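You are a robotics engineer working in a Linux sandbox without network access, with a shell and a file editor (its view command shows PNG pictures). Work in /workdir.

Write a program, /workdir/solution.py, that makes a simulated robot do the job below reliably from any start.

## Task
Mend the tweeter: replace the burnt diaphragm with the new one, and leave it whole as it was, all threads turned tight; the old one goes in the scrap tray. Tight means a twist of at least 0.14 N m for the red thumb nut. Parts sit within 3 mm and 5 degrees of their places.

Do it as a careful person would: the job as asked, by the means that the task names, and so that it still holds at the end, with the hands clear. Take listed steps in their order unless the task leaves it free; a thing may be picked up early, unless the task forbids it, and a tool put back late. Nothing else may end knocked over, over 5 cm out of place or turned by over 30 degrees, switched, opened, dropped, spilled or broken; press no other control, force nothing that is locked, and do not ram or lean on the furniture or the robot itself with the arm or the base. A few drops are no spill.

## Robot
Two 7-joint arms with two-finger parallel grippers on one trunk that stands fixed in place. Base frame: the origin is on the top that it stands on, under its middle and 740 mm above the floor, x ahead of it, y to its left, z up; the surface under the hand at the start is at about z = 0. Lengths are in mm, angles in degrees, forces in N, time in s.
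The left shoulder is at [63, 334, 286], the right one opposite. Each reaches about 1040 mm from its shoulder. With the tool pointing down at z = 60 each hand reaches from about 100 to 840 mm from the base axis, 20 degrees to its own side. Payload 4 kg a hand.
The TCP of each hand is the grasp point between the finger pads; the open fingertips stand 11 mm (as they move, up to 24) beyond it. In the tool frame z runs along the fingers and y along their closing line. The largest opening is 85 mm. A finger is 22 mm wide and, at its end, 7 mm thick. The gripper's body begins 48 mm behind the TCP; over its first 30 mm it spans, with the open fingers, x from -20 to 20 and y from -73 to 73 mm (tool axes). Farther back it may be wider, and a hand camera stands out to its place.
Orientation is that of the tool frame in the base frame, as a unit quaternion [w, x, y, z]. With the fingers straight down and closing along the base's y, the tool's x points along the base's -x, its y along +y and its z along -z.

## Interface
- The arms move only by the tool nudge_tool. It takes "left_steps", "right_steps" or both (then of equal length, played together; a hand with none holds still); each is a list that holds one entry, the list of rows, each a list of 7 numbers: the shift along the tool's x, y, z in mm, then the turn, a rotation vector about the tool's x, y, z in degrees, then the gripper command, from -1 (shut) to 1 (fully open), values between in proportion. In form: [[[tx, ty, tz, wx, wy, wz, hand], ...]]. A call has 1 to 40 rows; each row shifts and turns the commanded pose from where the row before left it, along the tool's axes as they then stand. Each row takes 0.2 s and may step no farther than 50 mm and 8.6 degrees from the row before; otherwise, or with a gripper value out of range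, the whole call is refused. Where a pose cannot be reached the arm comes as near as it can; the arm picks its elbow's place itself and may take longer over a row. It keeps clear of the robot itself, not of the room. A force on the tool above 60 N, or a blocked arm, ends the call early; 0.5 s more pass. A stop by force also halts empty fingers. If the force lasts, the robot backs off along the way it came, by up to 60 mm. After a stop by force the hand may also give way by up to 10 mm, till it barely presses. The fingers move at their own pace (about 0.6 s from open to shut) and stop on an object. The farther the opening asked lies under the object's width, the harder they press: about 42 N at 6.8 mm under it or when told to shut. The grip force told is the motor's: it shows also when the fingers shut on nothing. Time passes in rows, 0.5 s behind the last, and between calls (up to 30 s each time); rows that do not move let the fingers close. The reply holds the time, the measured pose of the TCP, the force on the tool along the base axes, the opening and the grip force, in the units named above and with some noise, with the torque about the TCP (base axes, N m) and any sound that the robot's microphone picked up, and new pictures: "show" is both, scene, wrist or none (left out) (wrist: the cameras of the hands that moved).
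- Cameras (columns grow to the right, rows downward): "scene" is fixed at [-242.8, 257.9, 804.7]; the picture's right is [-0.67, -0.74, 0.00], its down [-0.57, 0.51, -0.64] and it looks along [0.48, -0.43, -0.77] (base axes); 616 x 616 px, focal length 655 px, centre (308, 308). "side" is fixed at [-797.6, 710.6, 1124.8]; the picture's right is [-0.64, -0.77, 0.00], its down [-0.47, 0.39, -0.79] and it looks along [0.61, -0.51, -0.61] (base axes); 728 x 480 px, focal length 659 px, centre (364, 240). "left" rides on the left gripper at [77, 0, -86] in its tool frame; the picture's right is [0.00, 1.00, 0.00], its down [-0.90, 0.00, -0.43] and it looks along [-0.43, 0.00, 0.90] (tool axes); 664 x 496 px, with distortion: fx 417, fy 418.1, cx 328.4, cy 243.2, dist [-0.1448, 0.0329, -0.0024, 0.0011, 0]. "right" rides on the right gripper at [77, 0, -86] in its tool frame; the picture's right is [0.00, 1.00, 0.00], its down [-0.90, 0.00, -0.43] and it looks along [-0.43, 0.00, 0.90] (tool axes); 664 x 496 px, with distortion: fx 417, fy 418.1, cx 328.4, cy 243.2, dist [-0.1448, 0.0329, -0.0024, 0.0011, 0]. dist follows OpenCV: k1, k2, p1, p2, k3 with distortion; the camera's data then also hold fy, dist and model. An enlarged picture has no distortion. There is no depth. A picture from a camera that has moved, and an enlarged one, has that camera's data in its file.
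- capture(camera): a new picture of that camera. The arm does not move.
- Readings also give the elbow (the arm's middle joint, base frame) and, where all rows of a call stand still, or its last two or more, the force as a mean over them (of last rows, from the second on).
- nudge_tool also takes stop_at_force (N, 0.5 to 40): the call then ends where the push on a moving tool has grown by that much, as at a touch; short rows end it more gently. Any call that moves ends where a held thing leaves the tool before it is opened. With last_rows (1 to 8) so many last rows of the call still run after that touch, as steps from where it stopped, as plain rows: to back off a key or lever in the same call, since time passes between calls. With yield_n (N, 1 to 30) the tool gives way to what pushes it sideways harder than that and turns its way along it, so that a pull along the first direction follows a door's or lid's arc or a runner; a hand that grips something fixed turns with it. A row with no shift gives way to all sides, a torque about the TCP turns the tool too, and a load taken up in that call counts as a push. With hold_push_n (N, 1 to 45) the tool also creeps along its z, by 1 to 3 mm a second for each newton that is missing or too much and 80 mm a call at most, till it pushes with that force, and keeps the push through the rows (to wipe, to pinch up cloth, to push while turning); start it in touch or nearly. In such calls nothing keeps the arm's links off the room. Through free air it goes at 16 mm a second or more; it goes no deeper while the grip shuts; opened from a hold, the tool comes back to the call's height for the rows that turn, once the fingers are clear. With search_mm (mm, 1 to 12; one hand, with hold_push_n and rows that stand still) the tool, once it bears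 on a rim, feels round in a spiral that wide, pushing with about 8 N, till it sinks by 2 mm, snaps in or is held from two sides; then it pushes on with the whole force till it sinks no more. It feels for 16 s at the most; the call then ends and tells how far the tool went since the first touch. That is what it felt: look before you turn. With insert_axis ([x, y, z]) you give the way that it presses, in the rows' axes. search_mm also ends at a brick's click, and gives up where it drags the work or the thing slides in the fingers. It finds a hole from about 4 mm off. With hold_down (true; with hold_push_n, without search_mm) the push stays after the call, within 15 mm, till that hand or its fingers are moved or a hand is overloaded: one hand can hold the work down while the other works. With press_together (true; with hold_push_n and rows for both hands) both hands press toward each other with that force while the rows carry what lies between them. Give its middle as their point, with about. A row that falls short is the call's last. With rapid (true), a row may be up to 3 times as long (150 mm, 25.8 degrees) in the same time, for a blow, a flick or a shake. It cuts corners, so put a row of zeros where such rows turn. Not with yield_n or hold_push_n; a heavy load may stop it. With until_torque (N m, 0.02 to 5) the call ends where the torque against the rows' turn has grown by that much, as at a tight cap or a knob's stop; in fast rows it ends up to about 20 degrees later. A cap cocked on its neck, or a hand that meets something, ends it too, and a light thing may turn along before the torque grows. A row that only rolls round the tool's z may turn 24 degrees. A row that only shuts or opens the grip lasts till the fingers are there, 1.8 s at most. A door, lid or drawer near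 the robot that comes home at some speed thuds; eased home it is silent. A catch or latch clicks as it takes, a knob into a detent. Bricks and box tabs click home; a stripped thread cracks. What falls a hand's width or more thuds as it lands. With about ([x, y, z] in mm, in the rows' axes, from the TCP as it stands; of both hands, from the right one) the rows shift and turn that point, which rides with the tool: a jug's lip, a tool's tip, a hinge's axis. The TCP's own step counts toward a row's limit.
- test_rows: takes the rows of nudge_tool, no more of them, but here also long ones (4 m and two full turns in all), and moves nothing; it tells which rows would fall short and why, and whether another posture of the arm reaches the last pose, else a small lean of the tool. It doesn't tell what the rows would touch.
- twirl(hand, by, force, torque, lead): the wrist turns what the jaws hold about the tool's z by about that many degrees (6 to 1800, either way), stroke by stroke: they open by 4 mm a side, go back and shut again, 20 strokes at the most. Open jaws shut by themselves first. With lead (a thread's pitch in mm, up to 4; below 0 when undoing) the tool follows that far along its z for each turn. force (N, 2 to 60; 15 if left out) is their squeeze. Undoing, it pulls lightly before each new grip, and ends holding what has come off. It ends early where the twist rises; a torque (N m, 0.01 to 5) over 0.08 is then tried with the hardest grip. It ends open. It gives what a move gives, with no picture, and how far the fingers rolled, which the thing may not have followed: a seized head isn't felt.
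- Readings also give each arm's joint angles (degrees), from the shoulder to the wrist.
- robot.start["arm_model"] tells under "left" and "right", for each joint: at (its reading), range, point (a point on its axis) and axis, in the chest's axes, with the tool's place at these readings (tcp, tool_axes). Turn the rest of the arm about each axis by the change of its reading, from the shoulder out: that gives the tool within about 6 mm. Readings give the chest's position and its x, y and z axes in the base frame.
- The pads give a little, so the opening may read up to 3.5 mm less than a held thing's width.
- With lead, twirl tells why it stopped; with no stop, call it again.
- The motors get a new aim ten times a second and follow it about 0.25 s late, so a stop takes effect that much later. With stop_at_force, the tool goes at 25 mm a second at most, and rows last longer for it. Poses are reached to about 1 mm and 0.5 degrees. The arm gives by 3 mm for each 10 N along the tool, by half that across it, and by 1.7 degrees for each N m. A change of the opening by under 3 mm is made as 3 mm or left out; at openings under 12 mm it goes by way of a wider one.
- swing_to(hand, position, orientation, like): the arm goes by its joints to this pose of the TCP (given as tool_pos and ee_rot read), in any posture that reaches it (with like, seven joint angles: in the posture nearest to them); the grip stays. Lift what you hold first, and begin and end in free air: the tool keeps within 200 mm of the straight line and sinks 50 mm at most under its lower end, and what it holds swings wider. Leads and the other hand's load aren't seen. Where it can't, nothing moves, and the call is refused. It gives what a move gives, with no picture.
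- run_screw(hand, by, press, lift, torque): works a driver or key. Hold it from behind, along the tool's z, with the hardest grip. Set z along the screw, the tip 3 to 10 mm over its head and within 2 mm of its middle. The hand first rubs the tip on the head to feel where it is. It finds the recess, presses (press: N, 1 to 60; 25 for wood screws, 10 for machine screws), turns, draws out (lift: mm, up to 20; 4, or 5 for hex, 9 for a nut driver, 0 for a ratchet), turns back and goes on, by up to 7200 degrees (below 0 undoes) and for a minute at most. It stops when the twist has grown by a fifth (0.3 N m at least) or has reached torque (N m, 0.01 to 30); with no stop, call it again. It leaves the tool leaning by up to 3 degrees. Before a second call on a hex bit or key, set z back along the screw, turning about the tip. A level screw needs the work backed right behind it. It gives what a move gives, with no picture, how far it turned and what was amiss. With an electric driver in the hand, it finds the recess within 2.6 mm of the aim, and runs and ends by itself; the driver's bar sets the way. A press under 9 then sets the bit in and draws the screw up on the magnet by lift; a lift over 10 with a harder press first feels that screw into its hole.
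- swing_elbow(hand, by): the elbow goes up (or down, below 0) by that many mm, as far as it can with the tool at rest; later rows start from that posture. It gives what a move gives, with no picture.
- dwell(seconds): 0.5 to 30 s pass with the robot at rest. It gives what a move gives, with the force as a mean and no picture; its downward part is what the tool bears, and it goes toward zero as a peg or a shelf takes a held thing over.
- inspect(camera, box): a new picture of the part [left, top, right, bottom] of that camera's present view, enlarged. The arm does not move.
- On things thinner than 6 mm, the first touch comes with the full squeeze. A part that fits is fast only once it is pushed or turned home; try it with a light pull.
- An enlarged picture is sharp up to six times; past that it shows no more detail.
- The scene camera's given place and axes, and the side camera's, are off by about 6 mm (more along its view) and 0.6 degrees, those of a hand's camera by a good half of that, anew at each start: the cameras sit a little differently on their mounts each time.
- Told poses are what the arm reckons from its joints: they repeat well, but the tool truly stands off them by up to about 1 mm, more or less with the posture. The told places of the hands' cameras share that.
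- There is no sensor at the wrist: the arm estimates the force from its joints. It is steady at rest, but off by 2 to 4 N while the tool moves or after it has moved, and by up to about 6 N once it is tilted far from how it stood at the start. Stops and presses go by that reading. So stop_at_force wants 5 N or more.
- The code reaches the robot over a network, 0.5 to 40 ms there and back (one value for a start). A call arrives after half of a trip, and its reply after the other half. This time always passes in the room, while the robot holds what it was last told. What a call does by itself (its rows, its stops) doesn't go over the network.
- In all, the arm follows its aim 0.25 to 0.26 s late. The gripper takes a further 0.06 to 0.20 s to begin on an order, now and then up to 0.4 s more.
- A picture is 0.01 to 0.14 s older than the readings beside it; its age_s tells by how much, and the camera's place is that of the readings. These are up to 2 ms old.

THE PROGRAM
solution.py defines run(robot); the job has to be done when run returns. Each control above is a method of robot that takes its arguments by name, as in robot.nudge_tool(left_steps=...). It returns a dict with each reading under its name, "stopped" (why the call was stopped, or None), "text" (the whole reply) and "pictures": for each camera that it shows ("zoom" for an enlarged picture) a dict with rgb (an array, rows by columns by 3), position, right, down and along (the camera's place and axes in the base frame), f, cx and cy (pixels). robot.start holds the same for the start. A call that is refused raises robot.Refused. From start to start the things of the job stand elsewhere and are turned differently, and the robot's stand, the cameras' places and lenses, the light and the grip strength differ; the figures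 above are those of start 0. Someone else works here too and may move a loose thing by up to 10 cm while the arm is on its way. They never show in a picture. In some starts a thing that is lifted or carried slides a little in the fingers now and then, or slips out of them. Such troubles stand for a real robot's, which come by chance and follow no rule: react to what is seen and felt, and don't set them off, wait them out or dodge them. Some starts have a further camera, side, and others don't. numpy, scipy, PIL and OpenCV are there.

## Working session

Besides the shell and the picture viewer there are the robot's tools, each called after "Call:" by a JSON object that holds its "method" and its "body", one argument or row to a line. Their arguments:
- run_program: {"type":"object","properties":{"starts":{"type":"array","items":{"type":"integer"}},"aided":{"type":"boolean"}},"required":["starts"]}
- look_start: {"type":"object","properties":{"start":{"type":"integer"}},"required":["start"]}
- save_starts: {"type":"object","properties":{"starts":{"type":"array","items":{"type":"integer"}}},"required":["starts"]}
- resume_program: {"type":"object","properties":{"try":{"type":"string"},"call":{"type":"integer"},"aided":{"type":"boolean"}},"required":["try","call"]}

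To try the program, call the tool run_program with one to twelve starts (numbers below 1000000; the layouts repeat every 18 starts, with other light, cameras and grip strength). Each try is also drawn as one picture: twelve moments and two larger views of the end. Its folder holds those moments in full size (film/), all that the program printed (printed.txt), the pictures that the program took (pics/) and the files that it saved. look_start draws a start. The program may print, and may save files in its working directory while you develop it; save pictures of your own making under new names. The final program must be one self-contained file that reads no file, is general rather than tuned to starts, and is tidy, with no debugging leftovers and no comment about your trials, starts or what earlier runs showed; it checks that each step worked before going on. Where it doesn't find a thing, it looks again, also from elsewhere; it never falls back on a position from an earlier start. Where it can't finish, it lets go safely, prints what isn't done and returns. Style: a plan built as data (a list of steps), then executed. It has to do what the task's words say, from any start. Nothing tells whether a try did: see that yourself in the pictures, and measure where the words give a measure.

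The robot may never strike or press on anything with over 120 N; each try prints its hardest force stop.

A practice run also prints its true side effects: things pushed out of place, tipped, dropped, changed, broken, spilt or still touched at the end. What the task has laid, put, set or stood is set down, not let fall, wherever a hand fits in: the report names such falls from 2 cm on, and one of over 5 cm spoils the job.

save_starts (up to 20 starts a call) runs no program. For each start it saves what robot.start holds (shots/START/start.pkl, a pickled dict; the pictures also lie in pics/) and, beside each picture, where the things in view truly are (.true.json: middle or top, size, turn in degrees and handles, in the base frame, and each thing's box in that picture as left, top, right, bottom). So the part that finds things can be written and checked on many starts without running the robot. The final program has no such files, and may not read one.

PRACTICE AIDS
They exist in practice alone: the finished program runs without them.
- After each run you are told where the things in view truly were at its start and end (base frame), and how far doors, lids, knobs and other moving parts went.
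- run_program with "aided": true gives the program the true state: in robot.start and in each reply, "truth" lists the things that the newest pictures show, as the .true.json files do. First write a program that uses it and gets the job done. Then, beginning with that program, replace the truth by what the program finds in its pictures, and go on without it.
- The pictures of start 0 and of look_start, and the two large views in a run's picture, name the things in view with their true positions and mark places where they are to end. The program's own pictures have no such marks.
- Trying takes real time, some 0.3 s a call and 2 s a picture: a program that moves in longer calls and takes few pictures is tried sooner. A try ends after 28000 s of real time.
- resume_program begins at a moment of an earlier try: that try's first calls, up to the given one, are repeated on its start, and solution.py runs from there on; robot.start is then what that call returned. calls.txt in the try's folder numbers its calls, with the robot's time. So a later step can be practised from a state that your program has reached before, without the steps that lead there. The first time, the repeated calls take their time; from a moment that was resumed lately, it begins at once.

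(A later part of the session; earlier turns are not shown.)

```bash
cd /workdir; sed -n 1,420p solution.py
```

```text
"""Mend the tweeter: swap its burnt diaphragm for the new one and screw it together again.

Lengths are in mm, angles in degrees. A pose is a 4 x 4 matrix in the base frame; a part's own frame has
its origin in the middle of its underside and z along its axis.
"""
import contextlib
import itertools
import math
from collections import Counter, namedtuple
from dataclasses import dataclass

import cv2
import numpy as np
from scipy.optimize import least_squares
from scipy.spatial.transform import Rotation


class Trouble(Exception):
    """A step did not work out."""
    weight = 1  # how many of the step's attempts this uses up


class OutOfReach(Trouble):
    """The arm has no way to get there."""


class Missing(Trouble):
    """A search all over the table has not turned the thing up."""
    weight = 3


# ---------------------------------------------------------------- geometry

UP = np.array([0.0, 0.0, 1.0])


def turn(vector):
    return Rotation.from_rotvec(np.asarray(vector, float), degrees=True).as_matrix()


def pose(position=(0, 0, 0), axes=np.eye(3)):
    matrix = np.eye(4)
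    matrix[:3, :3], matrix[:3, 3] = axes, position
    return matrix


def upright(x, y, z=0.0, yaw=0.0):
    return pose((x, y, z), turn(UP * yaw))


def shifted(matrix, by):
    return pose(matrix[:3, 3] + by, matrix[:3, :3])


def inverse(matrix):
    return pose(-matrix[:3, :3].T @ matrix[:3, 3], matrix[:3, :3].T)


def apply(matrix, points):
    return np.asarray(points, float) @ matrix[:3, :3].T + matrix[:3, 3]


def unit(vector):
    return vector / (np.linalg.norm(vector, axis=-1, keepdims=True) + 1e-12)


def wrap(angle, period=360.0):
    return (angle + period / 2) % period - period / 2


def bearing(vector):
    return math.degrees(math.atan2(vector[1], vector[0]))


def heading(angle):
    return np.array([math.cos(math.radians(angle)), math.sin(math.radians(angle)), 0.0])


def between(a, b):
    """The angle between two vectors."""
    return math.degrees(math.atan2(np.linalg.norm(np.cross(a, b)), a @ b))


def apart(a, b):
    """The horizontal distance between two poses."""
    return float(np.linalg.norm(a[:2, 3] - b[:2, 3]))


def tilt_vector(axis):
    """The shortest turn that takes the vertical to the given axis."""
    hinge = np.cross(UP, axis)
    angle = math.degrees(math.atan2(np.linalg.norm(hinge), axis[2]))
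    return angle * (unit(hinge) if np.linalg.norm(hinge) > 1e-9 else heading(0))


def tilt(matrix):
    return float(np.linalg.norm(tilt_vector(matrix[:3, 2])))


def yaw_of(matrix):
    return bearing(turn(-tilt_vector(matrix[:3, 2])) @ matrix[:3, 0])


def levelled(matrix, z):
    return upright(*matrix[:2, 3], z, yaw_of(matrix))


# ---------------------------------------------------------------- the parts

STUD_RADIUS = 49.0
STUD_TIP = 86.0
PLATE = 56.0


class Shape:
    """A solid made of columns; each is its x offset and its layers (bottom, top, inner radius, outer radius)."""

    def __init__(self, colour, *columns):
        self.colour, self.columns = colour, columns
        self.layers = np.array([(x, *layer) for x, layers in columns for layer in layers], float)
        self.height = self.layers[:, 2].max()
        self.radius = (abs(self.layers[:, 0]) + self.layers[:, 4]).max()
        self.round = not self.layers[:, 0].any()
        corners = Counter((x, z, r) for x, z0, z1, r0, r1 in self.layers for z in (z0, z1) for r in (r0, r1) if r)
        points, tangents = [], []
        for x, z, r in (corner for corner, count in corners.items() if count % 2):
            angles = np.linspace(0, 2 * np.pi, int(np.clip(4 * r, 24, 100)), endpoint=False)
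            points.append(np.c_[x + r * np.cos(angles), r * np.sin(angles), np.full_like(angles, z)])
            tangents.append(np.c_[-np.sin(angles), np.cos(angles), np.zeros_like(angles)])
        self.rims, self.rim_tangents = np.vstack(points), np.vstack(tangents)

    def columns_at(self, x, z):
        return [(x + dx, [(z + z0, z + z1, *radii) for z0, z1, *radii in layers]) for dx, layers in self.columns]

    def contains(self, points, depth):
        """Which of the points, in its own frame, lie at least that deep in this solid."""
        x, z0, z1, inner, outer = self.layers.T[:, :, None]
        radii = np.hypot(points[:, 0] - x, points[:, 1])
        return ((points[:, 2] > z0) & (points[:, 2] < z1 - depth)
                & (radii < outer - depth) & ((radii > inner + depth) | (inner == 0))).any(0)

    def hides(self, points, eye):
        """Which of the points lie behind this solid as seen from the eye; all in its own frame."""
        rays = eye - points
        rays[abs(rays[:, 2]) < 1e-6, 2] = 1e-6
        hidden = np.zeros(len(points), bool)
        for x, z0, z1, inner, outer in self.layers:
            ends = np.sort((np.array([[z0 + 0.05], [z1 - 0.05]]) - points[:, 2]) / rays[:, 2], axis=0).clip(0, 1)
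            start, way = points[:, :2] - (x, 0), rays[:, :2]
            nearest = np.clip(-(start * way).sum(1) / ((way * way).sum(1) + 1e-9), *ends)
            radii = [np.linalg.norm(start + way * at[:, None], axis=1) for at in (nearest, *ends)]
            hidden |= (ends[1] > ends[0]) & (radii[0] < outer - 0.05) & (np.maximum(*radii[1:]) > inner + 0.05)
        return hidden

    def outline(self, eye):
        """Points on the edges that show from the eye, and the edges' directions there."""
        points, tangents = [self.rims], [self.rim_tangents]
        for x, z0, z1, _, outer in self.layers:
            sight = eye[:2] - (x, 0)
            if np.linalg.norm(sight) > outer:
                spread = math.degrees(math.acos(outer / np.linalg.norm(sight)))
                heights = np.arange(z0 + 0.75, z1, 1.5)[:, None] * UP
                for side in (-spread, spread):
                    points.append((x, 0, 0) + outer * heading(bearing(sight) + side) + heights)
                    tangents.append(np.tile(UP, (len(heights), 1)))
        points, tangents = np.vstack(points), np.vstack(tangents)
        shown = ~self.hides(points, eye)
        return points[shown], tangents[shown]


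CUP = [(0, 17.5, 30.5, 40), (17.5, 21, 0, 40)]
EAR = [(0, 22, 3.5, 10.5)]
STUD = [(PLATE, STUD_TIP - 2, 0, 3), (STUD_TIP - 2, STUD_TIP, 0, 1.9)]
STUDS = [(STUD_RADIUS, STUD), (-STUD_RADIUS, STUD)]
FRAME = [(0, 7, 21, 22), (7, 13.3, 0, 25), (13.3, 17, 21, 25)]

NUT = Shape("red", (0, [(0, 3, 3.3, 7), (3, 13, 3.3, 10.7)]))
RING = Shape("yellow", (0, [(0, 5, 25.5, 29), (5, 11, 18, 29)]))
NEW_DIAPHRAGM = Shape("blue or copper", (0, FRAME + [(13.3, 13.6, 0, 19.1)]))
OLD_DIAPHRAGM = Shape("dark", (0, FRAME))
COVER = Shape("grey or shaded grey", (0, CUP + [(21, 37, 0, 12.6)]), (STUD_RADIUS, EAR), (-STUD_RADIUS, EAR))
MAGNET = Shape("any", (0, [(8, 50, 0, 61), (50, 55.5, 24.5, 60)]), *STUDS)
POLE = Shape("any", (0, [(50, 55.5, 24.5, 60)]), (0, [(50, 55.6, 0, 20.6)]))

DIAPHRAGM_SEAT, RING_SEAT, COVER_SEAT, NUT_SEAT = 49.0, 61.0, 56.0, 78.0
KNOB_GRIP, WALL_GRIP = (26, 0), (10.5, 34.5)  # the cover's width across the jaws, and their offset from its axis
NUT_PAIR = Shape("red", *NUT.columns_at(STUD_RADIUS, NUT_SEAT), *NUT.columns_at(-STUD_RADIUS, NUT_SEAT))


@dataclass(eq=False)
class Part:
    name: str
    shape: Shape
    width: float  # across the jaws
    grip_height: float  # of the fingertips over its underside
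    seat: tuple  # x and z in the tweeter's frame
    mate: Shape  # what it goes onto, in the tweeter's frame
    engagement: float  # how far it must rise from its seat to be free
    match: float  # the least share of its edges that a picture of it shows
    seated: bool = True
    lost: bool = False  # its pose is only a hint of where to look
    offset: float = 0.0  # from its axis to the middle of the jaws
    doubted: bool = False  # it has been missed in its seat once
    attempted: bool = False  # putting it on has been begun
    balked: tuple = ()  # the tool's axes at which the fingers did not get down to it where it lies
    side: float = 0.0  # the hand's azimuth in its own frame when it was taken from its seat
    pose: np.ndarray = None

    @property
    def opening(self):
        """Of the jaws as they come down round it."""
        return self.width + (12 if self.shape is NUT else 16)

    @property
    def heights(self):
        return apply(self.pose, self.shape.rims)[:, 2]

    @property
    def middle(self):
        return apply(self.pose, UP * self.shape.height / 2)


def make_nut(name, x):
    mate = Shape("any", (x, [(COVER_SEAT, NUT_SEAT, *EAR[0][2:])]), (x, STUD))
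    return Part(name, NUT, 22, 4, (x, NUT_SEAT), mate, 8, 0.6)


def make_parts():
    in_place = Shape("blue", *NEW_DIAPHRAGM.columns_at(0, DIAPHRAGM_SEAT))
    top_plate = Shape("any", (0, [(50, 55.5, 0, 60)]), *STUDS)
    return {part.name: part for part in (
        make_nut("first nut", STUD_RADIUS),
        make_nut("second nut", -STUD_RADIUS),
        Part("cover", COVER, 26, 27, (0, COVER_SEAT), top_plate, 30, 0.52),
        Part("clamp ring", RING, 58, 2.2, (0, RING_SEAT), in_place, 7, 0.6),
        Part("burnt diaphragm", OLD_DIAPHRAGM, 50, 9.7, (0, DIAPHRAGM_SEAT), POLE, 11, 0.4),
        Part("new diaphragm", NEW_DIAPHRAGM, 50, 9.7, (0, DIAPHRAGM_SEAT), POLE, 11, 0.55, False, True),
    )}


# ---------------------------------------------------------------- pictures

class View:
    """A picture with its camera; fix corrects the camera's told place and axes, gains its colours."""

    def __init__(self, picture, fix=np.zeros(6), gains=np.ones(3)):
        self.picture = picture
        told = Rotation.from_matrix(np.array([picture[k] for k in ("right", "down", "along")], float).T).as_matrix()
        self.eye = np.asarray(picture["position"], float) + told @ fix[:3]
        self.axes = told @ turn(fix[3:])
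        self.rgb = np.asarray(picture["rgb"], np.float32) / 255 * gains.astype(np.float32)
        self.size = np.array(self.rgb.shape[1::-1])
        self.cache = {}

    def project(self, points):
        picture = self.picture
        local = (np.asarray(points, float) - self.eye) @ self.axes
        depth = np.maximum(local[..., 2], 1e-3)
        x, y = np.clip(local[..., 0] / depth, -1.5, 1.5), np.clip(local[..., 1] / depth, -1.5, 1.5)
        if picture.get("dist") is not None:
            k1, k2, p1, p2, k3 = picture["dist"]
            r2 = x * x + y * y
            radial = 1 + r2 * (k1 + r2 * (k2 + r2 * k3))
            x, y = (x * radial + 2 * p1 * x * y + p2 * (r2 + 2 * x * x),
                    y * radial + 2 * p2 * x * y + p1 * (r2 + 2 * y * y))
        fy = picture.get("fy") or picture["f"]
        return np.stack([picture["cx"] + picture["f"] * x, picture["cy"] + fy * y], -1) - 0.5

    def inside(self, pixels, margin=0):
        return ((pixels >= margin) & (pixels <= self.size - 1 - margin)).all(-1)

    def scale(self, point):
        """Pixels for each mm at that point."""
        return self.picture["f"] / max((point - self.eye) @ self.axes[:, 2], 1.0)

    def mask(self, colour):
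        if " or " in colour:
            return np.maximum(*map(self.mask, colour.split(" or ")))
        if colour not in self.cache:
            hue, saturation, value = cv2.split(cv2.cvtColor(cv2.GaussianBlur(self.rgb, (0, 0), 0.7), cv2.COLOR_RGB2HSV))
            middle, spread, palest, fullest, darkest, brightest = COLOURS[colour]
            self.cache[colour] = ((abs(wrap(hue - middle)) <= spread) & (saturation >= palest) & (saturation <= fullest)
                                  & (value >= darkest) & (value <= brightest)).astype(np.float32)
        return self.cache[colour]

    def gradients(self):
        """The picture's slopes along its columns and rows, in Lab colours."""
        if "gradients" not in self.cache:
            lab = cv2.GaussianBlur(cv2.cvtColor(self.rgb.clip(0, 1), cv2.COLOR_RGB2Lab), (0, 0), 1.0)
            self.cache["gradients"] = [cv2.Scharr(lab, -1, *order, scale=1 / 32) for order in ((1, 0), (0, 1))]
        return self.cache["gradients"]

    def edge_strength(self, pixels, normals, colour):
        """How strong an edge runs through each pixel, across its normal and next to the given colour."""
        if ("near", colour) not in self.cache:
            self.cache["near", colour] = cv2.GaussianBlur(cv2.dilate(self.mask(colour), np.ones((7, 7))), (0, 0), 1.0)
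        by_column, by_row = (sample(slope, pixels) for slope in self.gradients())
        across = np.linalg.norm(by_column * normals[..., :1] + by_row * normals[..., 1:], axis=-1)
        along = np.linalg.norm(by_row * normals[..., :1] - by_column * normals[..., 1:], axis=-1)
        return np.maximum(across - along, 0) * sample(self.cache["near", colour], pixels)


# Hue and its spread, least and most saturation, least and most brightness, with the table's colour made WOOD.
WOOD = np.array([0.76, 0.655, 0.53])
COLOURS = {
    "any": (0, 180, 0, 1, 0, 99),
    "table": (32, 9, 0.21, 0.5, 0.42, 99),
    "red": (1, 13, 0.32, 1, 0.12, 99),
    "yellow": (46, 8, 0.45, 1, 0.25, 99),
    "blue": (216, 18, 0.28, 1, 0.1, 99),
    "copper": (21, 7, 0.62, 1, 0.25, 99),
    "slate": (200, 40, 0.03, 0.28, 0.3, 99),
    "grey": (0, 180, 0, 0.15, 0.25, 99),
    "shaded grey": (0, 180, 0, 0.24, 0.12, 0.5),
    "dark": (0, 180, 0, 0.6, 0, 0.36),
}


def sample(image, pixels):
    pixels = np.asarray(pixels, np.float32)
    return cv2.remap(image, pixels[..., 0], pixels[..., 1], cv2.INTER_LINEAR, borderValue=0)


# ---------------------------------------------------------------- fitting a shape to its edges

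EDGE = 1.2
WIDE_REACHES = (2.5, 1.8, 1.2, 0.8, 0.5)


def shown_edges(shape, place, view, others):
    """The shape's edge points that the view shows past the other (shape, pose) pairs, with their normals."""
    points, tangents = shape.outline(apply(inverse(place), view.eye))
    world = apply(place, points)
    pixels = view.project(world)
    shown = view.inside(pixels, 3)
    for other, other_place in others:
        back = inverse(other_place)
        shown &= ~other.hides(apply(back, world), apply(back, view.eye))
    along = unit(view.project(apply(place, points + 0.1 * tangents)) - pixels)
    return points[shown], np.c_[-along[:, 1], along[:, 0]][shown]


def sweep(shape, place, views, shifts, yaws=(0,), others=()):
    """The pose, among the given shifts and turns about the part's axis, whose edges match the pictures best."""
    best, best_score = place, -1.0
    for yaw in sorted(yaws, key=abs):
        trial = place @ upright(0, 0, 0, yaw)
        scores = np.zeros(len(shifts))
        for view in views:
            points, normals = shown_edges(shape, trial, view, others)
            if len(points) >= 10:
                pixels = view.project(apply(trial, points)[None] + shifts[:, None])
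                strength = view.edge_strength(pixels, normals[None], shape.colour)
                scores += (strength / (strength + 2 * EDGE)).mean(1)
        if scores.max() > best_score + 1e-3:
            best, best_score = shifted(trial, shifts[scores.argmax()]), scores.max()
    return best


def grid(reach, step, u=(1, 0, 0), v=(0, 1, 0)):
    a, b = (k.reshape(-1, 1) for k in np.meshgrid(*[np.arange(-reach, reach + step / 2, step)] * 2))
    return (a * u + b * v)[np.hypot(a, b)[:, 0] <= reach + step / 2]


def layered(shifts, direction, depths):
    return np.vstack([shifts + depth * direction for depth in depths])


def refine(shape, place, views, slack, frame=np.eye(3), others=(), reaches=(1.6, 1.0, 0.6, 0.4)):
    """Pull the shape onto the nearest edges. slack tells how far it may shift along and turn about the frame's axes.

    Returns the pose and the share of its edges that were found where it puts them.
    """
    slack = np.maximum(slack, 1e-3)
    middle = apply(place, UP * shape.height / 2)

    def moved(change):
        spin = turn(frame @ change[3:])
        return pose(middle + frame @ change[:3] + spin @ (place[:3, 3] - middle), spin @ place[:3, :3])

    change, found = np.zeros(6), []
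    for reach in reaches:
        rows, misses, weights, found = [], [], [], []
        for view in views:
            points, normals = shown_edges(shape, moved(change), view, others)
            if len(points) < 10:
                continue
            scale = view.scale(middle)
            pixels = view.project(apply(moved(change), points))
            offsets = np.linspace(-1, 1, 25) * max(1.5 * reach * scale, 2.0)
            strength = view.edge_strength(pixels[:, None] + offsets[:, None] * normals[:, None], normals[:, None],
                                          shape.colour)
            before, here, after = strength[:, :-2], strength[:, 1:-1], strength[:, 2:]
            peaks = np.where((here >= before) & (here > after), here / (here + 2 * EDGE), 0)
            index = np.arange(len(points)), (peaks * np.exp(-(offsets[1:-1] / offsets[-1]) ** 2)).argmax(1)
            bend = np.minimum(before[index] - 2 * here[index] + after[index], -1e-6)
            offset = offsets[1:-1][index[1]] + (offsets[1] - offsets[0]) * (before[index] - after[index]) / (2 * bend)
            clear = (peaks[index] > 0) & (here[index] > EDGE / 2)
            rows.append(np.array([((view.project(apply(moved(change + step), points)) - pixels) * normals).sum(1)
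                                  for step in 0.1 * np.eye(6)]).T / (0.1 * scale))
            misses.append(np.where(clear, offset / scale, 0))
            weights.append(clear * peaks[index])
            found.append(clear & (abs(offset) < max(0.45 * scale, 1.0)))
        if not rows:
            return place, 0.0
        rows, misses, weights = np.vstack(rows), np.concatenate(misses), np.concatenate(weights)
        step = np.zeros(6)
        for _ in range(6):
            robust = weights / (1 + ((misses - rows @ step) / (0.5 * reach)) ** 2) ** 2
            step = np.linalg.solve(rows.T @ (rows * robust[:, None]) + np.diag(slack ** -2.0),
                                   rows.T @ (robust * misses) - change / slack ** 2)
        change = change + step
    return moved(change), float(np.concatenate(found).mean())


def blob_middle(shape, near, views, twins):
    """Where near that point the views agree on a patch of the shape's colour and size, away from its twins."""
    points = layered(grid(24, 2) + (*near[:2], 0), UP, np.arange(4, 105, 2))
    scores = np.ones(len(points))
    for twin in twins:
```

Call:
{"method": "run_program", "body": {
  "starts": [262,263,264,265,266,267,268,269,270,271,272,273]
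}}

```text
start 262: the program ran to its end; ended at 792 s after 406 calls; force stops 0; side effects: none; picture: runs/033_start262/film.png
truly, at the start (base frame, mm): tweeter magnet middle [213.0, -110.0, 43.0], turned -67.0 degrees; new diaphragm middle [328.0, -268.0, 15.0], turned 0.0 degrees; tweeter cover middle [213.0, -110.0, 75.0], turned -67.0 degrees; red thumb nut middle [232.0, -155.0, 85.0], turned -67.0 degrees; red thumb nut middle [195.0, -64.0, 85.0], turned -67.0 degrees; scrap tray top [277.0, 136.0, 4.0], turned -88.0 degrees; tweeter leaflet middle [560.0, -73.0, 133.0], turned -104.0 degrees; spares board middle [255.0, -307.0, 4.0], turned -79.0 degrees; teal t-shirt middle [381.0, -582.0, 48.0], its own corners (two of the hem, then the upper outer ends) [[373.0, -488.0, 7.0], [400.0, -592.0, 6.0], [252.0, -501.0, 16.0], [440.0, -513.0, 5.0]], the middle of its top edge [349.0, -692.0, 9.0], 12% lying open; scrap tray middle [277.0, 136.0, 15.0], turned -88.0 degrees; cable reeler supply drum middle [980.0, 130.0, 290.0], turned to 0.0 degrees (shut 0.0, open 360.0)
truly, at the end (base frame, mm): tweeter magnet middle [214.0, -109.0, 43.0], turned -68.0 degrees; new diaphragm middle [214.0, -109.0, 59.0], turned -3.0 degrees; tweeter cover middle [214.0, -110.0, 75.0], turned -68.0 degrees; red thumb nut middle [232.0, -155.0, 85.0], turned 140.0 degrees; red thumb nut middle [195.0, -64.0, 85.0], turned 112.0 degrees; burnt diaphragm middle [277.0, 137.0, 14.0], turned -42.0 degrees; scrap tray top [277.0, 136.0, 4.0], turned -88.0 degrees; blue shorts middle [103.0, -593.0, 90.0], its own corners (two of the hem, then the upper outer ends) [[123.0, -549.0, 67.0], [-26.0, -567.0, 25.0], [-7.0, -662.0, 33.0], [136.0,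 -669.0, 24.0]], the middle of its top edge [35.0, -605.0, 40.0], 18% lying open; scrap tray middle [277.0, 136.0, 15.0], turned -88.0 degrees; spares board middle [255.0, -307.0, 4.0], turned -79.0 degrees; beige shorts middle [101.0, -583.0, 30.0], its own corners (two of the hem, then the upper outer ends) [[109.0, -538.0, 5.0], [-22.0, -548.0, 5.0], [-20.0, -652.0, 9.0], [129.0, -677.0, 6.0]], the middle of its top edge [23.0, -604.0, 5.0], 18% lying open; teal t-shirt middle [381.0, -582.0, 48.0], its own corners (two of the hem, then the upper outer ends) [[373.0, -488.0, 7.0], [400.0, -592.0, 6.0], [252.0, -501.0, 16.0], [440.0, -513.0, 5.0]], the middle of its top edge [349.0, -692.0, 9.0], 12% lying open; tweeter leaflet middle [560.0, -73.0, 133.0], turned -104.0 degrees
truly, parts that move: cable reeler supply drum turns from 0 (shut) to 360 (open) degrees: 0 at the start, 0 to 0 on the way, 0 at the end
1. find the tweeter
2. find the scrap tray
3. have the new diaphragm within reach
4. take off the first nut
5. take off the second nut
6. take off the cover
7. take off the clamp ring
8. put the burnt diaphragm in the scrap tray
9. seat the new diaphragm
10. put the clamp ring back
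11. put the cover back
12. screw the first nut tight
13. screw the second nut tight
14. see that the burnt diaphragm is still in the tray
15. draw the hand back
The tweeter is mended.

start 263: the program ran to its end; ended at 803 s after 406 calls; force stops 0; side effects: none; picture: runs/033_start263/film.png
truly, at the start (base frame, mm): tweeter magnet middle [429.0, -95.0, 43.0], turned -59.0 degrees; new diaphragm middle [598.0, -71.0, 16.0], turned 10.0 degrees; tweeter cover middle [429.0, -95.0, 75.0], turned -59.0 degrees; red thumb nut middle [455.0, -137.0, 85.0], turned -59.0 degrees; red thumb nut middle [404.0, -53.0, 85.0], turned -59.0 degrees; scrap tray top [232.0, -83.0, 4.0], turned -2.0 degrees; tweeter leaflet middle [451.0, 162.0, 133.0], turned -18.0 degrees; scrap tray middle [232.0, -83.0, 15.0], turned -2.0 degrees
truly, at the end (base frame, mm): tweeter magnet middle [428.0, -95.0, 43.0], turned -59.0 degrees; new diaphragm middle [428.0, -94.0, 60.0], turned 104.0 degrees; tweeter cover middle [429.0, -94.0, 75.0], turned -59.0 degrees; red thumb nut middle [453.0, -137.0, 85.0], turned 143.0 degrees; red thumb nut middle [403.0, -53.0, 85.0], turned 129.0 degrees; burnt diaphragm middle [232.0, -84.0, 14.0], turned -125.0 degrees; scrap tray top [232.0, -83.0, 4.0], turned -2.0 degrees; cable reeler supply drum middle [220.0, 630.0, 290.0], turned to 0.0 degrees (shut 0.0, open 360.0); scrap tray middle [232.0, -83.0, 15.0], turned -2.0 degrees; tweeter leaflet middle [451.0, 162.0, 133.0], turned -18.0 degrees; cable reeler crank middle [656.0, 630.0, 302.0], turned to 0.0 degrees (shut 0.0, open 360.0); spares board middle [653.0, -143.0, 4.0], turned -21.0 degrees
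truly, parts that move: cable reeler supply drum turns from 0 (shut) to 360 (open) degrees: 0 at the start, 0 to 0 on the way, 0 at the end; cable reeler crank turns from 0 (shut) to 360 (open) degrees: 0 at the start, 0 to 0 on the way, 0 at the end
1. find the tweeter
2. find the scrap tray
3. have the new diaphragm within reach
4. take off the first nut
5. take off the second nut
6. take off the cover
7. take off the clamp ring
8. put the burnt diaphragm in the scrap tray
9. seat the new diaphragm
10. put the clamp ring back
11. put the cover back
12. screw the first nut tight
13. screw the second nut tight
14. see that the burnt diaphragm is still in the tray
15. draw the hand back
The tweeter is mended.

start 264: the program ran to its end; ended at 912 s after 462 calls; force stops 0; side effects: none; picture: runs/033_start264/film.png
truly, at the start (base frame, mm): tweeter magnet middle [234.0, -159.0, 43.0], turned -104.0 degrees; new diaphragm middle [237.0, -382.0, 18.0], turned -11.0 degrees; tweeter cover middle [234.0, -159.0, 75.0], turned -104.0 degrees; red thumb nut middle [223.0, -207.0, 85.0], turned -104.0 degrees; red thumb nut middle [246.0, -111.0, 85.0], turned -104.0 degrees; scrap tray top [277.0, 154.0, 4.0], turned -68.0 degrees; tweeter leaflet middle [507.0, -35.0, 133.0], turned -83.0 degrees; teal t-shirt middle [381.0, -582.0, 48.0], its own corners (two of the hem, then the upper outer ends) [[373.0, -488.0, 7.0], [400.0, -592.0, 6.0], [252.0, -501.0, 16.0], [440.0, -513.0, 5.0]], the middle of its top edge [349.0, -692.0, 9.0], 12% lying open; spares board middle [262.0, -340.0, 4.0], turned -93.0 degrees; scrap tray middle [277.0, 154.0, 15.0], turned -68.0 degrees
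truly, at the end (base frame, mm): tweeter magnet middle [234.0, -158.0, 43.0], turned -104.0 degrees; new diaphragm middle [234.0, -158.0, 59.0], turned -43.0 degrees; tweeter cover middle [234.0, -158.0, 75.0], turned -104.0 degrees; red thumb nut middle [222.0, -206.0, 85.0], turned -44.0 degrees; red thumb nut middle [246.0, -110.0, 85.0], turned 65.0 degrees; burnt diaphragm middle [278.0, 155.0, 14.0], turned -39.0 degrees; scrap tray top [277.0, 154.0, 4.0], turned -68.0 degrees; blue shorts middle [103.0, -593.0, 90.0], its own corners (two of the hem, then the upper outer ends) [[123.0, -549.0, 67.0], [-26.0, -567.0, 25.0], [-7.0, -662.0, 33.0], [136.0, -669.0, 24.0]], the middle of its top edge [35.0, -605.0, 40.0], 18% lying open; tweeter leaflet middle [507.0, -35.0, 133.0], turned -83.0 degrees; spares board middle [262.0, -340.0, 4.0], turned -93.0 degrees; scrap tray middle [277.0, 154.0, 15.0], turned -68.0 degrees; beige shorts middle [101.0, -583.0, 30.0], its own corners (two of the hem, then the upper outer ends) [[109.0, -538.0, 5.0], [-22.0, -548.0, 5.0], [-20.0, -652.0, 9.0], [129.0, -677.0, 6.0]], the middle of its top edge [23.0, -604.0, 5.0], 18% lying open; teal t-shirt middle [381.0, -582.0, 48.0], its own corners (two of the hem, then the upper outer ends) [[373.0, -488.0, 7.0], [400.0, -592.0, 6.0], [252.0, -501.0, 16.0], [440.0, -513.0, 5.0]], the middle of its top edge [349.0, -692.0, 9.0], 12% lying open
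1. find the tweeter
2. find the scrap tray
3. have the new diaphragm within reach
4. take off the first nut
5. take off the second nut
  the second nut slipped out of the fingers
6. take off the cover
7. take off the clamp ring
8. put the burnt diaphragm in the scrap tray
9. seat the new diaphragm
10. put the clamp ring back
11. put the cover back
12. screw the first nut tight
13. screw the second nut tight
14. see that the burnt diaphragm is still in the tray
15. draw the hand back
The tweeter is mended.

start 265: the program ran to its end; ended at 2403 s after 920 calls; force stops 0; side effects: cd nut2 on the floor; picture: runs/033_start265/film.png
truly, at the start (base frame, mm): tweeter magnet middle [479.0, -47.0, 43.0], turned 31.0 degrees; new diaphragm middle [716.0, -148.0, 18.0], turned 58.0 degrees; tweeter cover middle [479.0, -47.0, 75.0], turned 31.0 degrees; red thumb nut middle [521.0, -22.0, 85.0], turned 31.0 degrees; red thumb nut middle [437.0, -71.0, 85.0], turned 31.0 degrees; scrap tray top [188.0, -107.0, 4.0], turned 3.0 degrees; tweeter leaflet middle [411.0, 202.0, 133.0], turned 16.0 degrees; scrap tray middle [188.0, -107.0, 15.0], turned 3.0 degrees
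truly, at the end (base frame, mm): tweeter magnet middle [479.0, -47.0, 43.0], turned 31.0 degrees; tweeter cover middle [479.0, -46.0, 75.0], turned 31.0 degrees; red thumb nut middle [521.0, -22.0, 85.0], turned -145.0 degrees; red thumb nut middle [-131.0, -2623.0, -729.0], turned 125.0 degrees; burnt diaphragm middle [190.0, -109.0, 14.0], turned 59.0 degrees; scrap tray top [188.0, -107.0, 4.0], turned 3.0 degrees; scrap tray middle [188.0, -107.0, 15.0], turned 3.0 degrees; cable reeler supply drum middle [220.0, 630.0, 290.0], turned to 0.0 degrees (shut 0.0, open 360.0); tweeter leaflet middle [411.0, 202.0, 133.0], turned 16.0 degrees; spares board middle [670.0, -95.0, 4.0], turned 0.0 degrees
truly, parts that move: cable reeler supply drum turns from 0 (shut) to 360 (open) degrees: 0 at the start, 0 to 0 on the way, 0 at the end
1. find the tweeter
2. find the scrap tray
3. have the new diaphragm within reach
4. take off the first nut
5. take off the second nut
  the second nut slipped out of the fingers
6. take off the cover
7. take off the clamp ring
8. put the burnt diaphragm in the scrap tray
9. seat the new diaphragm
10. put the clamp ring back
11. put the cover back
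  the cover slipped out of the fingers
12. screw the first nut tight
13. screw the second nut tight
  the second nut can't be made out
  the second nut is nowhere to be seen
  the second nut can't be made out
  the second nut can't be made out
Not done: screw the second nut tight; see that the burnt diaphragm is still in the tray; draw the hand back.

start 266: the program ran to its end; ended at 795 s after 406 calls; force stops 0; side effects: none; picture: runs/033_start266/film.png
truly, at the start (base frame, mm): tweeter magnet middle [177.0, -23.0, 43.0], turned -97.0 degrees; new diaphragm middle [286.0, -308.0, 18.0], turned 113.0 degrees; tweeter cover middle [177.0, -23.0, 75.0], turned -97.0 degrees; red thumb nut middle [171.0, -72.0, 85.0], turned -97.0 degrees; red thumb nut middle [183.0, 25.0, 85.0], turned -97.0 degrees; scrap tray top [251.0, 144.0, 4.0], turned -92.0 degrees; tweeter leaflet middle [520.0, -73.0, 133.0], turned -80.0 degrees; spares board middle [280.0, -358.0, 4.0], turned -85.0 degrees; scrap tray middle [251.0, 144.0, 15.0], turned -92.0 degrees; teal t-shirt middle [381.0, -582.0, 48.0], its own corners (two of the hem, then the upper outer ends) [[373.0, -488.0, 7.0], [400.0, -592.0, 6.0], [252.0, -501.0, 16.0], [440.0, -513.0, 5.0]], the middle of its top edge [349.0, -692.0, 9.0], 12% lying open
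truly, at the end (base frame, mm): tweeter magnet middle [178.0, -23.0, 43.0], turned -98.0 degrees; new diaphragm middle [177.0, -23.0, 59.0], turned 84.0 degrees; tweeter cover middle [178.0, -23.0, 75.0], turned -98.0 degrees; red thumb nut middle [171.0, -72.0, 85.0], turned 108.0 degrees; red thumb nut middle [184.0, 26.0, 85.0], turned 82.0 degrees; burnt diaphragm middle [252.0, 143.0, 14.0], turned -44.0 degrees; scrap tray top [251.0, 144.0, 4.0], turned -92.0 degrees; scrap tray middle [251.0, 144.0, 15.0], turned -92.0 degrees; blue shorts middle [103.0, -593.0, 90.0], its own corners (two of the hem, then the upper outer ends) [[123.0, -549.0, 67.0], [-26.0, -567.0, 25.0], [-7.0, -662.0, 33.0], [136.0, -669.0, 24.0]], the middle of its top edge [35.0, -605.0, 40.0], 18% lying open; tweeter leaflet middle [520.0, -73.0, 133.0], turned -80.0 degrees; beige shorts middle [101.0, -583.0, 30.0], its own corners (two of the hem, then the upper outer ends) [[109.0, -538.0, 5.0], [-22.0, -548.0, 5.0], [-20.0, -652.0, 9.0], [129.0, -677.0, 6.0]], the middle of its top edge [23.0, -604.0, 5.0], 18% lying open; teal t-shirt middle [381.0, -582.0, 48.0], its own corners (two of the hem, then the upper outer ends) [[373.0, -488.0, 7.0], [400.0, -592.0, 6.0], [252.0, -501.0, 16.0], [440.0, -513.0, 5.0]], the middle of its top edge [349.0, -692.0, 9.0], 12% lying open
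1. find the tweeter
2. find the scrap tray
3. have the new diaphragm within reach
4. take off the first nut
5. take off the second nut
6. take off the cover
7. take off the clamp ring
8. put the burnt diaphragm in the scrap tray
9. seat the new diaphragm
10. put the clamp ring back
11. put the cover back
12. screw the first nut tight
13. screw the second nut tight
14. see that the burnt diaphragm is still in the tray
15. draw the hand back
The tweeter is mended.

start 267: the program ran to its end; ended at 839 s after 416 calls; force stops 0; side effects: none; picture: runs/033_start267/film.png
truly, at the start (base frame, mm): tweeter magnet middle [418.0, -41.0, 43.0], turned 37.0 degrees; new diaphragm middle [614.0, -20.0, 15.0], turned -167.0 degrees; tweeter cover middle [418.0, -41.0, 75.0], turned 37.0 degrees; red thumb nut middle [458.0, -11.0, 85.0], turned 37.0 degrees; red thumb nut middle [379.0, -70.0, 85.0], turned 37.0 degrees; scrap tray top [187.0, -113.0, 4.0], turned -25.0 degrees; tweeter leaflet middle [404.0, 166.0, 133.0], turned 0.0 degrees; spares board middle [698.0, -67.0, 4.0], turned 11.0 degrees; scrap tray middle [187.0, -113.0, 15.0], turned -25.0 degrees
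truly, at the end (base frame, mm): tweeter magnet middle [418.0, -40.0, 43.0], turned 37.0 degrees; new diaphragm middle [418.0, -41.0, 59.0], turned -167.0 degrees; tweeter cover middle [418.0, -40.0, 75.0], turned 37.0 degrees; red thumb nut middle [458.0, -11.0, 85.0], turned -148.0 degrees; red thumb nut middle [379.0, -70.0, 85.0], turned -115.0 degrees; burnt diaphragm middle [191.0, -103.0, 14.0], turned 60.0 degrees; scrap tray top [187.0, -113.0, 4.0], turned -25.0 degrees; cable reeler supply drum middle [220.0, 630.0, 290.0], turned to 0.0 degrees (shut 0.0, open 360.0); tweeter leaflet middle [404.0, 166.0, 133.0], turned 0.0 degrees; scrap tray middle [187.0, -113.0, 15.0], turned -25.0 degrees
truly, parts that move: cable reeler supply drum turns from 0 (shut) to 360 (open) degrees: 0 at the start, 0 to 0 on the way, 0 at the end
1. find the tweeter
2. find the scrap tray
3. have the new diaphragm within reach
4. take off the first nut
5. take off the second nut
6. take off the cover
7. take off the clamp ring
8. put the burnt diaphragm in the scrap tray
9. seat the new diaphragm
10. put the clamp ring back
11. put the cover back
12. screw the first nut tight
13. screw the second nut tight
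14. see that the burnt diaphragm is still in the tray
15. draw the hand back
The tweeter is mended.

start 268: the program ran to its end; ended at 875 s after 420 calls; force stops 0; side effects: none; picture: runs/033_start268/film.png
truly, at the start (base frame, mm): tweeter magnet middle [205.0, -34.0, 43.0], turned -123.0 degrees; new diaphragm middle [320.0, -255.0, 18.0], turned 53.0 degrees; tweeter cover middle [205.0, -34.0, 75.0], turned -123.0 degrees; red thumb nut middle [178.0, -75.0, 85.0], turned -123.0 degrees; red thumb nut middle [231.0, 8.0, 85.0], turned -123.0 degrees; scrap tray top [265.0, 170.0, 4.0], turned -92.0 degrees; tweeter leaflet middle [533.0, -101.0, 133.0], turned -73.0 degrees; scrap tray middle [265.0, 170.0, 15.0], turned -92.0 degrees; spares board middle [252.0, -284.0, 4.0], turned -102.0 degrees
truly, at the end (base frame, mm): tweeter magnet middle [203.0, -32.0, 43.0], turned -123.0 degrees; new diaphragm middle [203.0, -32.0, 59.0], turned -3.0 degrees; tweeter cover middle [203.0, -33.0, 75.0], turned -123.0 degrees; red thumb nut middle [176.0, -73.0, 85.0], turned 85.0 degrees; red thumb nut middle [230.0, 9.0, 85.0], turned 60.0 degrees; burnt diaphragm middle [264.0, 174.0, 14.0], turned -38.0 degrees; scrap tray top [265.0, 170.0, 4.0], turned -92.0 degrees; scrap tray middle [265.0, 170.0, 15.0], turned -92.0 degrees; blue shorts middle [103.0, -593.0, 90.0], its own corners (two of the hem, then the upper outer ends) [[123.0, -549.0, 67.0], [-26.0, -567.0, 25.0], [-7.0, -662.0, 33.0], [136.0, -669.0, 24.0]], the middle of its top edge [35.0, -605.0, 40.0], 18% lying open; beige shorts middle [100.0, -584.0, 30.0], its own corners (two of the hem, then the upper outer ends) [[109.0, -538.0, 5.0], [-23.0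, -548.0, 5.0], [-20.0, -652.0, 9.0], [129.0, -677.0, 6.0]], the middle of its top edge [23.0, -604.0, 5.0], 18% lying open; teal t-shirt middle [380.0, -582.0, 48.0], its own corners (two of the hem, then the upper outer ends) [[372.0, -488.0, 7.0], [400.0, -592.0, 6.0], [251.0, -501.0, 16.0], [440.0, -513.0, 5.0]], the middle of its top edge [348.0, -692.0, 9.0], 12% lying open
1. find the tweeter
2. find the scrap tray
3. have the new diaphragm within reach
4. take off the first nut
5. take off the second nut
6. take off the cover
7. take off the clamp ring
8. put the burnt diaphragm in the scrap tray
9. seat the new diaphragm
10. put the clamp ring back
11. put the cover back
12. screw the first nut tight
13. screw the second nut tight
14. see that the burnt diaphragm is still in the tray
15. draw the hand back
The tweeter is mended.

start 269: the program ran to its end; ended at 853 s after 424 calls; force stops 0; side effects: none; picture: runs/033_start269/film.png
truly, at the start (base frame, mm): tweeter magnet middle [423.0, -221.0, 43.0], turned -34.0 degrees; new diaphragm middle [638.0, -52.0, 18.0], turned 48.0 degrees; tweeter cover middle [423.0, -221.0, 75.0], turned -34.0 degrees; red thumb nut middle [463.0, -249.0, 85.0], turned -34.0 degrees; red thumb nut middle [382.0, -194.0, 85.0], turned -34.0 degrees; scrap tray top [232.0, -82.0, 4.0], turned -5.0 degrees; tweeter leaflet middle [459.0, 172.0, 133.0], turned 14.0 degrees; spares board middle [680.0, -97.0, 4.0], turned -5.0 degrees; scrap tray middle [232.0, -82.0, 15.0], turned -5.0 degrees
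truly, at the end (base frame, mm): tweeter magnet middle [423.0, -221.0, 43.0], turned -34.0 degrees; new diaphragm middle [423.0, -221.0, 59.0], turned -4.0 degrees; tweeter cover middle [423.0, -222.0, 75.0], turned -34.0 degrees; red thumb nut middle [464.0, -248.0, 85.0], turned 173.0 degrees; red thumb nut middle [383.0, -194.0, 85.0], turned 143.0 degrees; burnt diaphragm middle [236.0, -82.0, 14.0], turned 56.0 degrees; scrap tray top [232.0, -82.0, 4.0], turned -5.0 degrees; cable reeler supply drum middle [220.0, 630.0, 290.0], turned to 0.0 degrees (shut 0.0, open 360.0); scrap tray middle [232.0, -82.0, 15.0], turned -5.0 degrees
truly, parts that move: cable reeler supply drum turns from 0 (shut) to 360 (open) degrees: 0 at the start, 0 to 0 on the way, 0 at the end
1. find the tweeter
2. find the scrap tray
3. have the new diaphragm within reach
4. take off the first nut
5. take off the second nut
6. take off the cover
7. take off the clamp ring
8. put the burnt diaphragm in the scrap tray
9. seat the new diaphragm
10. put the clamp ring back
11. put the cover back
12. screw the first nut tight
13. screw the second nut tight
14. see that the burnt diaphragm is still in the tray
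15. draw the hand back
The tweeter is mended.

start 270: the program ran to its end; ended at 865 s after 450 calls; force stops 0; side effects: none; picture: runs/033_start270/film.png
truly, at the start (base frame, mm): tweeter magnet middle [172.0, -103.0, 43.0], turned -114.0 degrees; new diaphragm middle [213.0, -371.0, 18.0], turned -137.0 degrees; tweeter cover middle [172.0, -103.0, 75.0], turned -114.0 degrees; red thumb nut middle [153.0, -147.0, 85.0], turned -114.0 degrees; red thumb nut middle [192.0, -58.0, 85.0], turned -114.0 degrees; scrap tray top [205.0, 139.0, 4.0], turned -117.0 degrees; tweeter leaflet middle [476.0, -6.0, 133.0], turned -78.0 degrees; teal t-shirt middle [381.0, -582.0, 48.0], its own corners (two of the hem, then the upper outer ends) [[373.0, -488.0, 7.0], [400.0, -592.0, 6.0], [252.0, -501.0, 16.0], [440.0, -513.0, 5.0]], the middle of its top edge [349.0, -692.0, 9.0], 12% lying open; spares board middle [230.0, -302.0, 4.0], turned -80.0 degrees; cable reeler supply drum middle [980.0, 130.0, 290.0], turned to 0.0 degrees (shut 0.0, open 360.0); blue shorts middle [103.0, -593.0, 90.0], its own corners (two of the hem, then the upper outer ends) [[123.0, -549.0, 67.0], [-26.0, -567.0, 25.0], [-7.0, -662.0, 33.0], [136.0, -669.0, 24.0]], the middle of its top edge [35.0, -605.0, 40.0], 18% lying open
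truly, at the end (base frame, mm): tweeter magnet middle [172.0, -103.0, 43.0], turned -114.0 degrees; new diaphragm middle [172.0, -103.0, 59.0], turned -114.0 degrees; tweeter cover middle [172.0, -103.0, 75.0], turned -113.0 degrees; red thumb nut middle [153.0, -147.0, 85.0], turned 89.0 degrees; red thumb nut middle [192.0, -58.0, 85.0], turned 61.0 degrees; burnt diaphragm middle [209.0, 122.0, 14.0], turned -53.0 degrees; scrap tray top [205.0, 139.0, 4.0], turned -117.0 degrees; scrap tray middle [205.0, 139.0, 15.0], turned -117.0 degrees; blue shorts middle [103.0, -593.0, 90.0], its own corners (two of the hem, then the upper outer ends) [[123.0, -549.0, 67.0], [-26.0, -567.0, 25.0], [-7.0, -662.0, 33.0], [136.0, -669.0, 24.0]], the middle of its top edge [35.0, -605.0, 40.0], 18% lying open; tweeter leaflet middle [476.0, -6.0, 133.0], turned -78.0 degrees; spares board middle [230.0, -302.0, 4.0], turned -80.0 degrees; beige shorts middle [101.0, -583.0, 30.0], its own corners (two of the hem, then the upper outer ends) [[109.0, -538.0, 5.0], [-22.0, -548.0, 5.0], [-20.0, -652.0, 9.0], [129.0, -677.0, 6.0]], the middle of its top edge [23.0, -604.0, 5.0], 18% lying open; teal t-shirt middle [381.0, -582.0, 48.0], its own corners (two of the hem, then the upper outer ends) [[373.0, -488.0, 7.0], [400.0, -592.0, 6.0], [252.0, -501.0, 16.0], [440.0, -513.0, 5.0]], the middle of its top edge [349.0, -692.0, 9.0], 12% lying open
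truly, parts that move: cable reeler supply drum turns from 0 (shut) to 360 (open) degrees: 0 at the start, 0 to 0 on the way, 0 at the end
1. find the tweeter
2. find the scrap tray
3. have the new diaphragm within reach
4. take off the first nut
5. take off the second nut
6. take off the cover
7. take off the clamp ring
8. put the burnt diaphragm in the scrap tray
9. seat the new diaphragm
10. put the clamp ring back
11. put the cover back
12. screw the first nut tight
13. screw the second nut tight
14. see that the burnt diaphragm is still in the tray
15. draw the hand back
The tweeter is mended.

start 271: the program ran to its end; ended at 923 s after 440 calls; force stops 0; side effects: none; picture: runs/033_start271/film.png
truly, at the start (base frame, mm): tweeter magnet middle [371.0, -168.0, 43.0], turned -30.0 degrees; new diaphragm middle [605.0, -74.0, 18.0], turned -95.0 degrees; tweeter cover middle [371.0, -168.0, 75.0], turned -30.0 degrees; red thumb nut middle [414.0, -192.0, 85.0], turned -30.0 degrees; red thumb nut middle [329.0, -143.0, 85.0], turned -30.0 degrees; scrap tray top [136.0, -124.0, 4.0], turned -17.0 degrees; tweeter leaflet middle [355.0, 141.0, 133.0], turned 15.0 degrees; spares board middle [574.0, -109.0, 4.0], turned -3.0 degrees
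truly, at the end (base frame, mm): tweeter magnet middle [371.0, -167.0, 43.0], turned -30.0 degrees; new diaphragm middle [371.0, -167.0, 59.0], turned -150.0 degrees; tweeter cover middle [372.0, -166.0, 75.0], turned -30.0 degrees; red thumb nut middle [414.0, -191.0, 85.0], turned 177.0 degrees; red thumb nut middle [329.0, -142.0, 85.0], turned 156.0 degrees; burnt diaphragm middle [139.0, -124.0, 14.0], turned 69.0 degrees; scrap tray top [137.0, -123.0, 4.0], turned -17.0 degrees; cable reeler supply drum middle [170.0, 630.0, 290.0], turned to 0.0 degrees (shut 0.0, open 360.0); cable reeler crank middle [606.0, 630.0, 302.0], turned to 0.0 degrees (shut 0.0, open 360.0); scrap tray middle [137.0, -123.0, 15.0], turned -17.0 degrees; spares board middle [574.0, -109.0, 4.0], turned -3.0 degrees; tweeter leaflet middle [355.0, 141.0, 133.0], turned 15.0 degrees
truly, parts that move: cable reeler supply drum turns from 0 (shut) to 360 (open) degrees: 0 at the start, 0 to 0 on the way, 0 at the end; cable reeler crank turns from 0 (shut) to 360 (open) degrees: 0 at the start, 0 to 0 on the way, 0 at the end
1. find the tweeter
2. find the scrap tray
3. have the new diaphragm within reach
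4. take off the first nut
5. take off the second nut
6. take off the cover
7. take off the clamp ring
8. put the burnt diaphragm in the scrap tray
9. seat the new diaphragm
10. put the clamp ring back
11. put the cover back
  the jaws did not close on the cover
12. screw the first nut tight
13. screw the second nut tight
14. see that the burnt diaphragm is still in the tray
15. draw the hand back
The tweeter is mended.

start 272: the program ran to its end; ended at 880 s after 430 calls; force stops 0; side effects: none; picture: runs/033_start272/film.png
truly, at the start (base frame, mm): tweeter magnet middle [396.0, -60.0, 43.0], turned -59.0 degrees; new diaphragm middle [635.0, -45.0, 18.0], turned 85.0 degrees; tweeter cover middle [396.0, -60.0, 75.0], turned -59.0 degrees; red thumb nut middle [422.0, -102.0, 85.0], turned -59.0 degrees; red thumb nut middle [370.0, -18.0, 85.0], turned -59.0 degrees; scrap tray top [176.0, -115.0, 4.0], turned -20.0 degrees; tweeter leaflet middle [449.0, 158.0, 133.0], turned -4.0 degrees; spares board middle [688.0, -59.0, 4.0], turned 0.0 degrees
truly, at the end (base frame, mm): tweeter magnet middle [395.0, -60.0, 43.0], turned -59.0 degrees; new diaphragm middle [395.0, -60.0, 59.0], turned -179.0 degrees; tweeter cover middle [396.0, -59.0, 75.0], turned -58.0 degrees; red thumb nut middle [421.0, -101.0, 85.0], turned 177.0 degrees; red thumb nut middle [370.0, -18.0, 85.0], turned 134.0 degrees; burnt diaphragm middle [190.0, -110.0, 14.0], turned -118.0 degrees; scrap tray top [176.0, -115.0, 4.0], turned -20.0 degrees; cable reeler supply drum middle [220.0, 630.0, 290.0], turned to 0.0 degrees (shut 0.0, open 360.0); scrap tray middle [176.0, -115.0, 15.0], turned -20.0 degrees; tweeter leaflet middle [449.0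, 158.0, 133.0], turned -4.0 degrees
truly, parts that move: cable reeler supply drum turns from 0 (shut) to 360 (open) degrees: 0 at the start, 0 to 0 on the way, 0 at the end
1. find the tweeter
2. find the scrap tray
3. have the new diaphragm within reach
4. take off the first nut
5. take off the second nut
6. take off the cover
7. take off the clamp ring
8. put the burnt diaphragm in the scrap tray
9. seat the new diaphragm
10. put the clamp ring back
11. put the cover back
12. screw the first nut tight
13. screw the second nut tight
  the second nut slipped out of the fingers
14. see that the burnt diaphragm is still in the tray
15. draw the hand back
The tweeter is mended.

start 273: the program ran to its end; ended at 782 s after 406 calls; force stops 0; side effects: none; picture: runs/033_start273/film.png
truly, at the start (base frame, mm): tweeter magnet middle [409.0, -186.0, 43.0], turned 9.0 degrees; new diaphragm middle [568.0, -106.0, 18.0], turned -143.0 degrees; tweeter cover middle [409.0, -186.0, 75.0], turned 9.0 degrees; red thumb nut middle [458.0, -179.0, 85.0], turned 9.0 degrees; red thumb nut middle [361.0, -194.0, 85.0], turned 9.0 degrees; scrap tray top [146.0, -101.0, 4.0], turned 10.0 degrees; tweeter leaflet middle [338.0, 135.0, 133.0], turned 1.0 degrees; spares board middle [623.0, -132.0, 4.0], turned 5.0 degrees
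truly, at the end (base frame, mm): tweeter magnet middle [410.0, -186.0, 43.0], turned 8.0 degrees; new diaphragm middle [409.0, -186.0, 60.0], turned -158.0 degrees; tweeter cover middle [410.0, -186.0, 75.0], turned 8.0 degrees; red thumb nut middle [458.0, -179.0, 85.0], turned -159.0 degrees; red thumb nut middle [361.0, -193.0, 85.0], turned -127.0 degrees; burnt diaphragm middle [144.0, -90.0, 14.0], turned 84.0 degrees; scrap tray top [146.0, -101.0, 4.0], turned 10.0 degrees; cable reeler supply drum middle [170.0, 630.0, 290.0], turned to 0.0 degrees (shut 0.0, open 360.0); scrap tray middle [146.0, -101.0, 15.0], turned 10.0 degrees; tweeter leaflet middle [338.0, 135.0, 133.0], turned 1.0 degrees; spares board middle [623.0, -132.0, 4.0], turned 5.0 degrees
truly, parts that move: cable reeler supply drum turns from 0 (shut) to 360 (open) degrees: 0 at the start, 0 to 0 on the way, 0 at the end
1. find the tweeter
2. find the scrap tray
3. have the new diaphragm within reach
4. take off the first nut
5. take off the second nut
6. take off the cover
7. take off the clamp ring
8. put the burnt diaphragm in the scrap tray
9. seat the new diaphragm
10. put the clamp ring back
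11. put the cover back
12. screw the first nut tight
13. screw the second nut tight
14. see that the burnt diaphragm is still in the tray
15. draw the hand back
The tweeter is mended.
```

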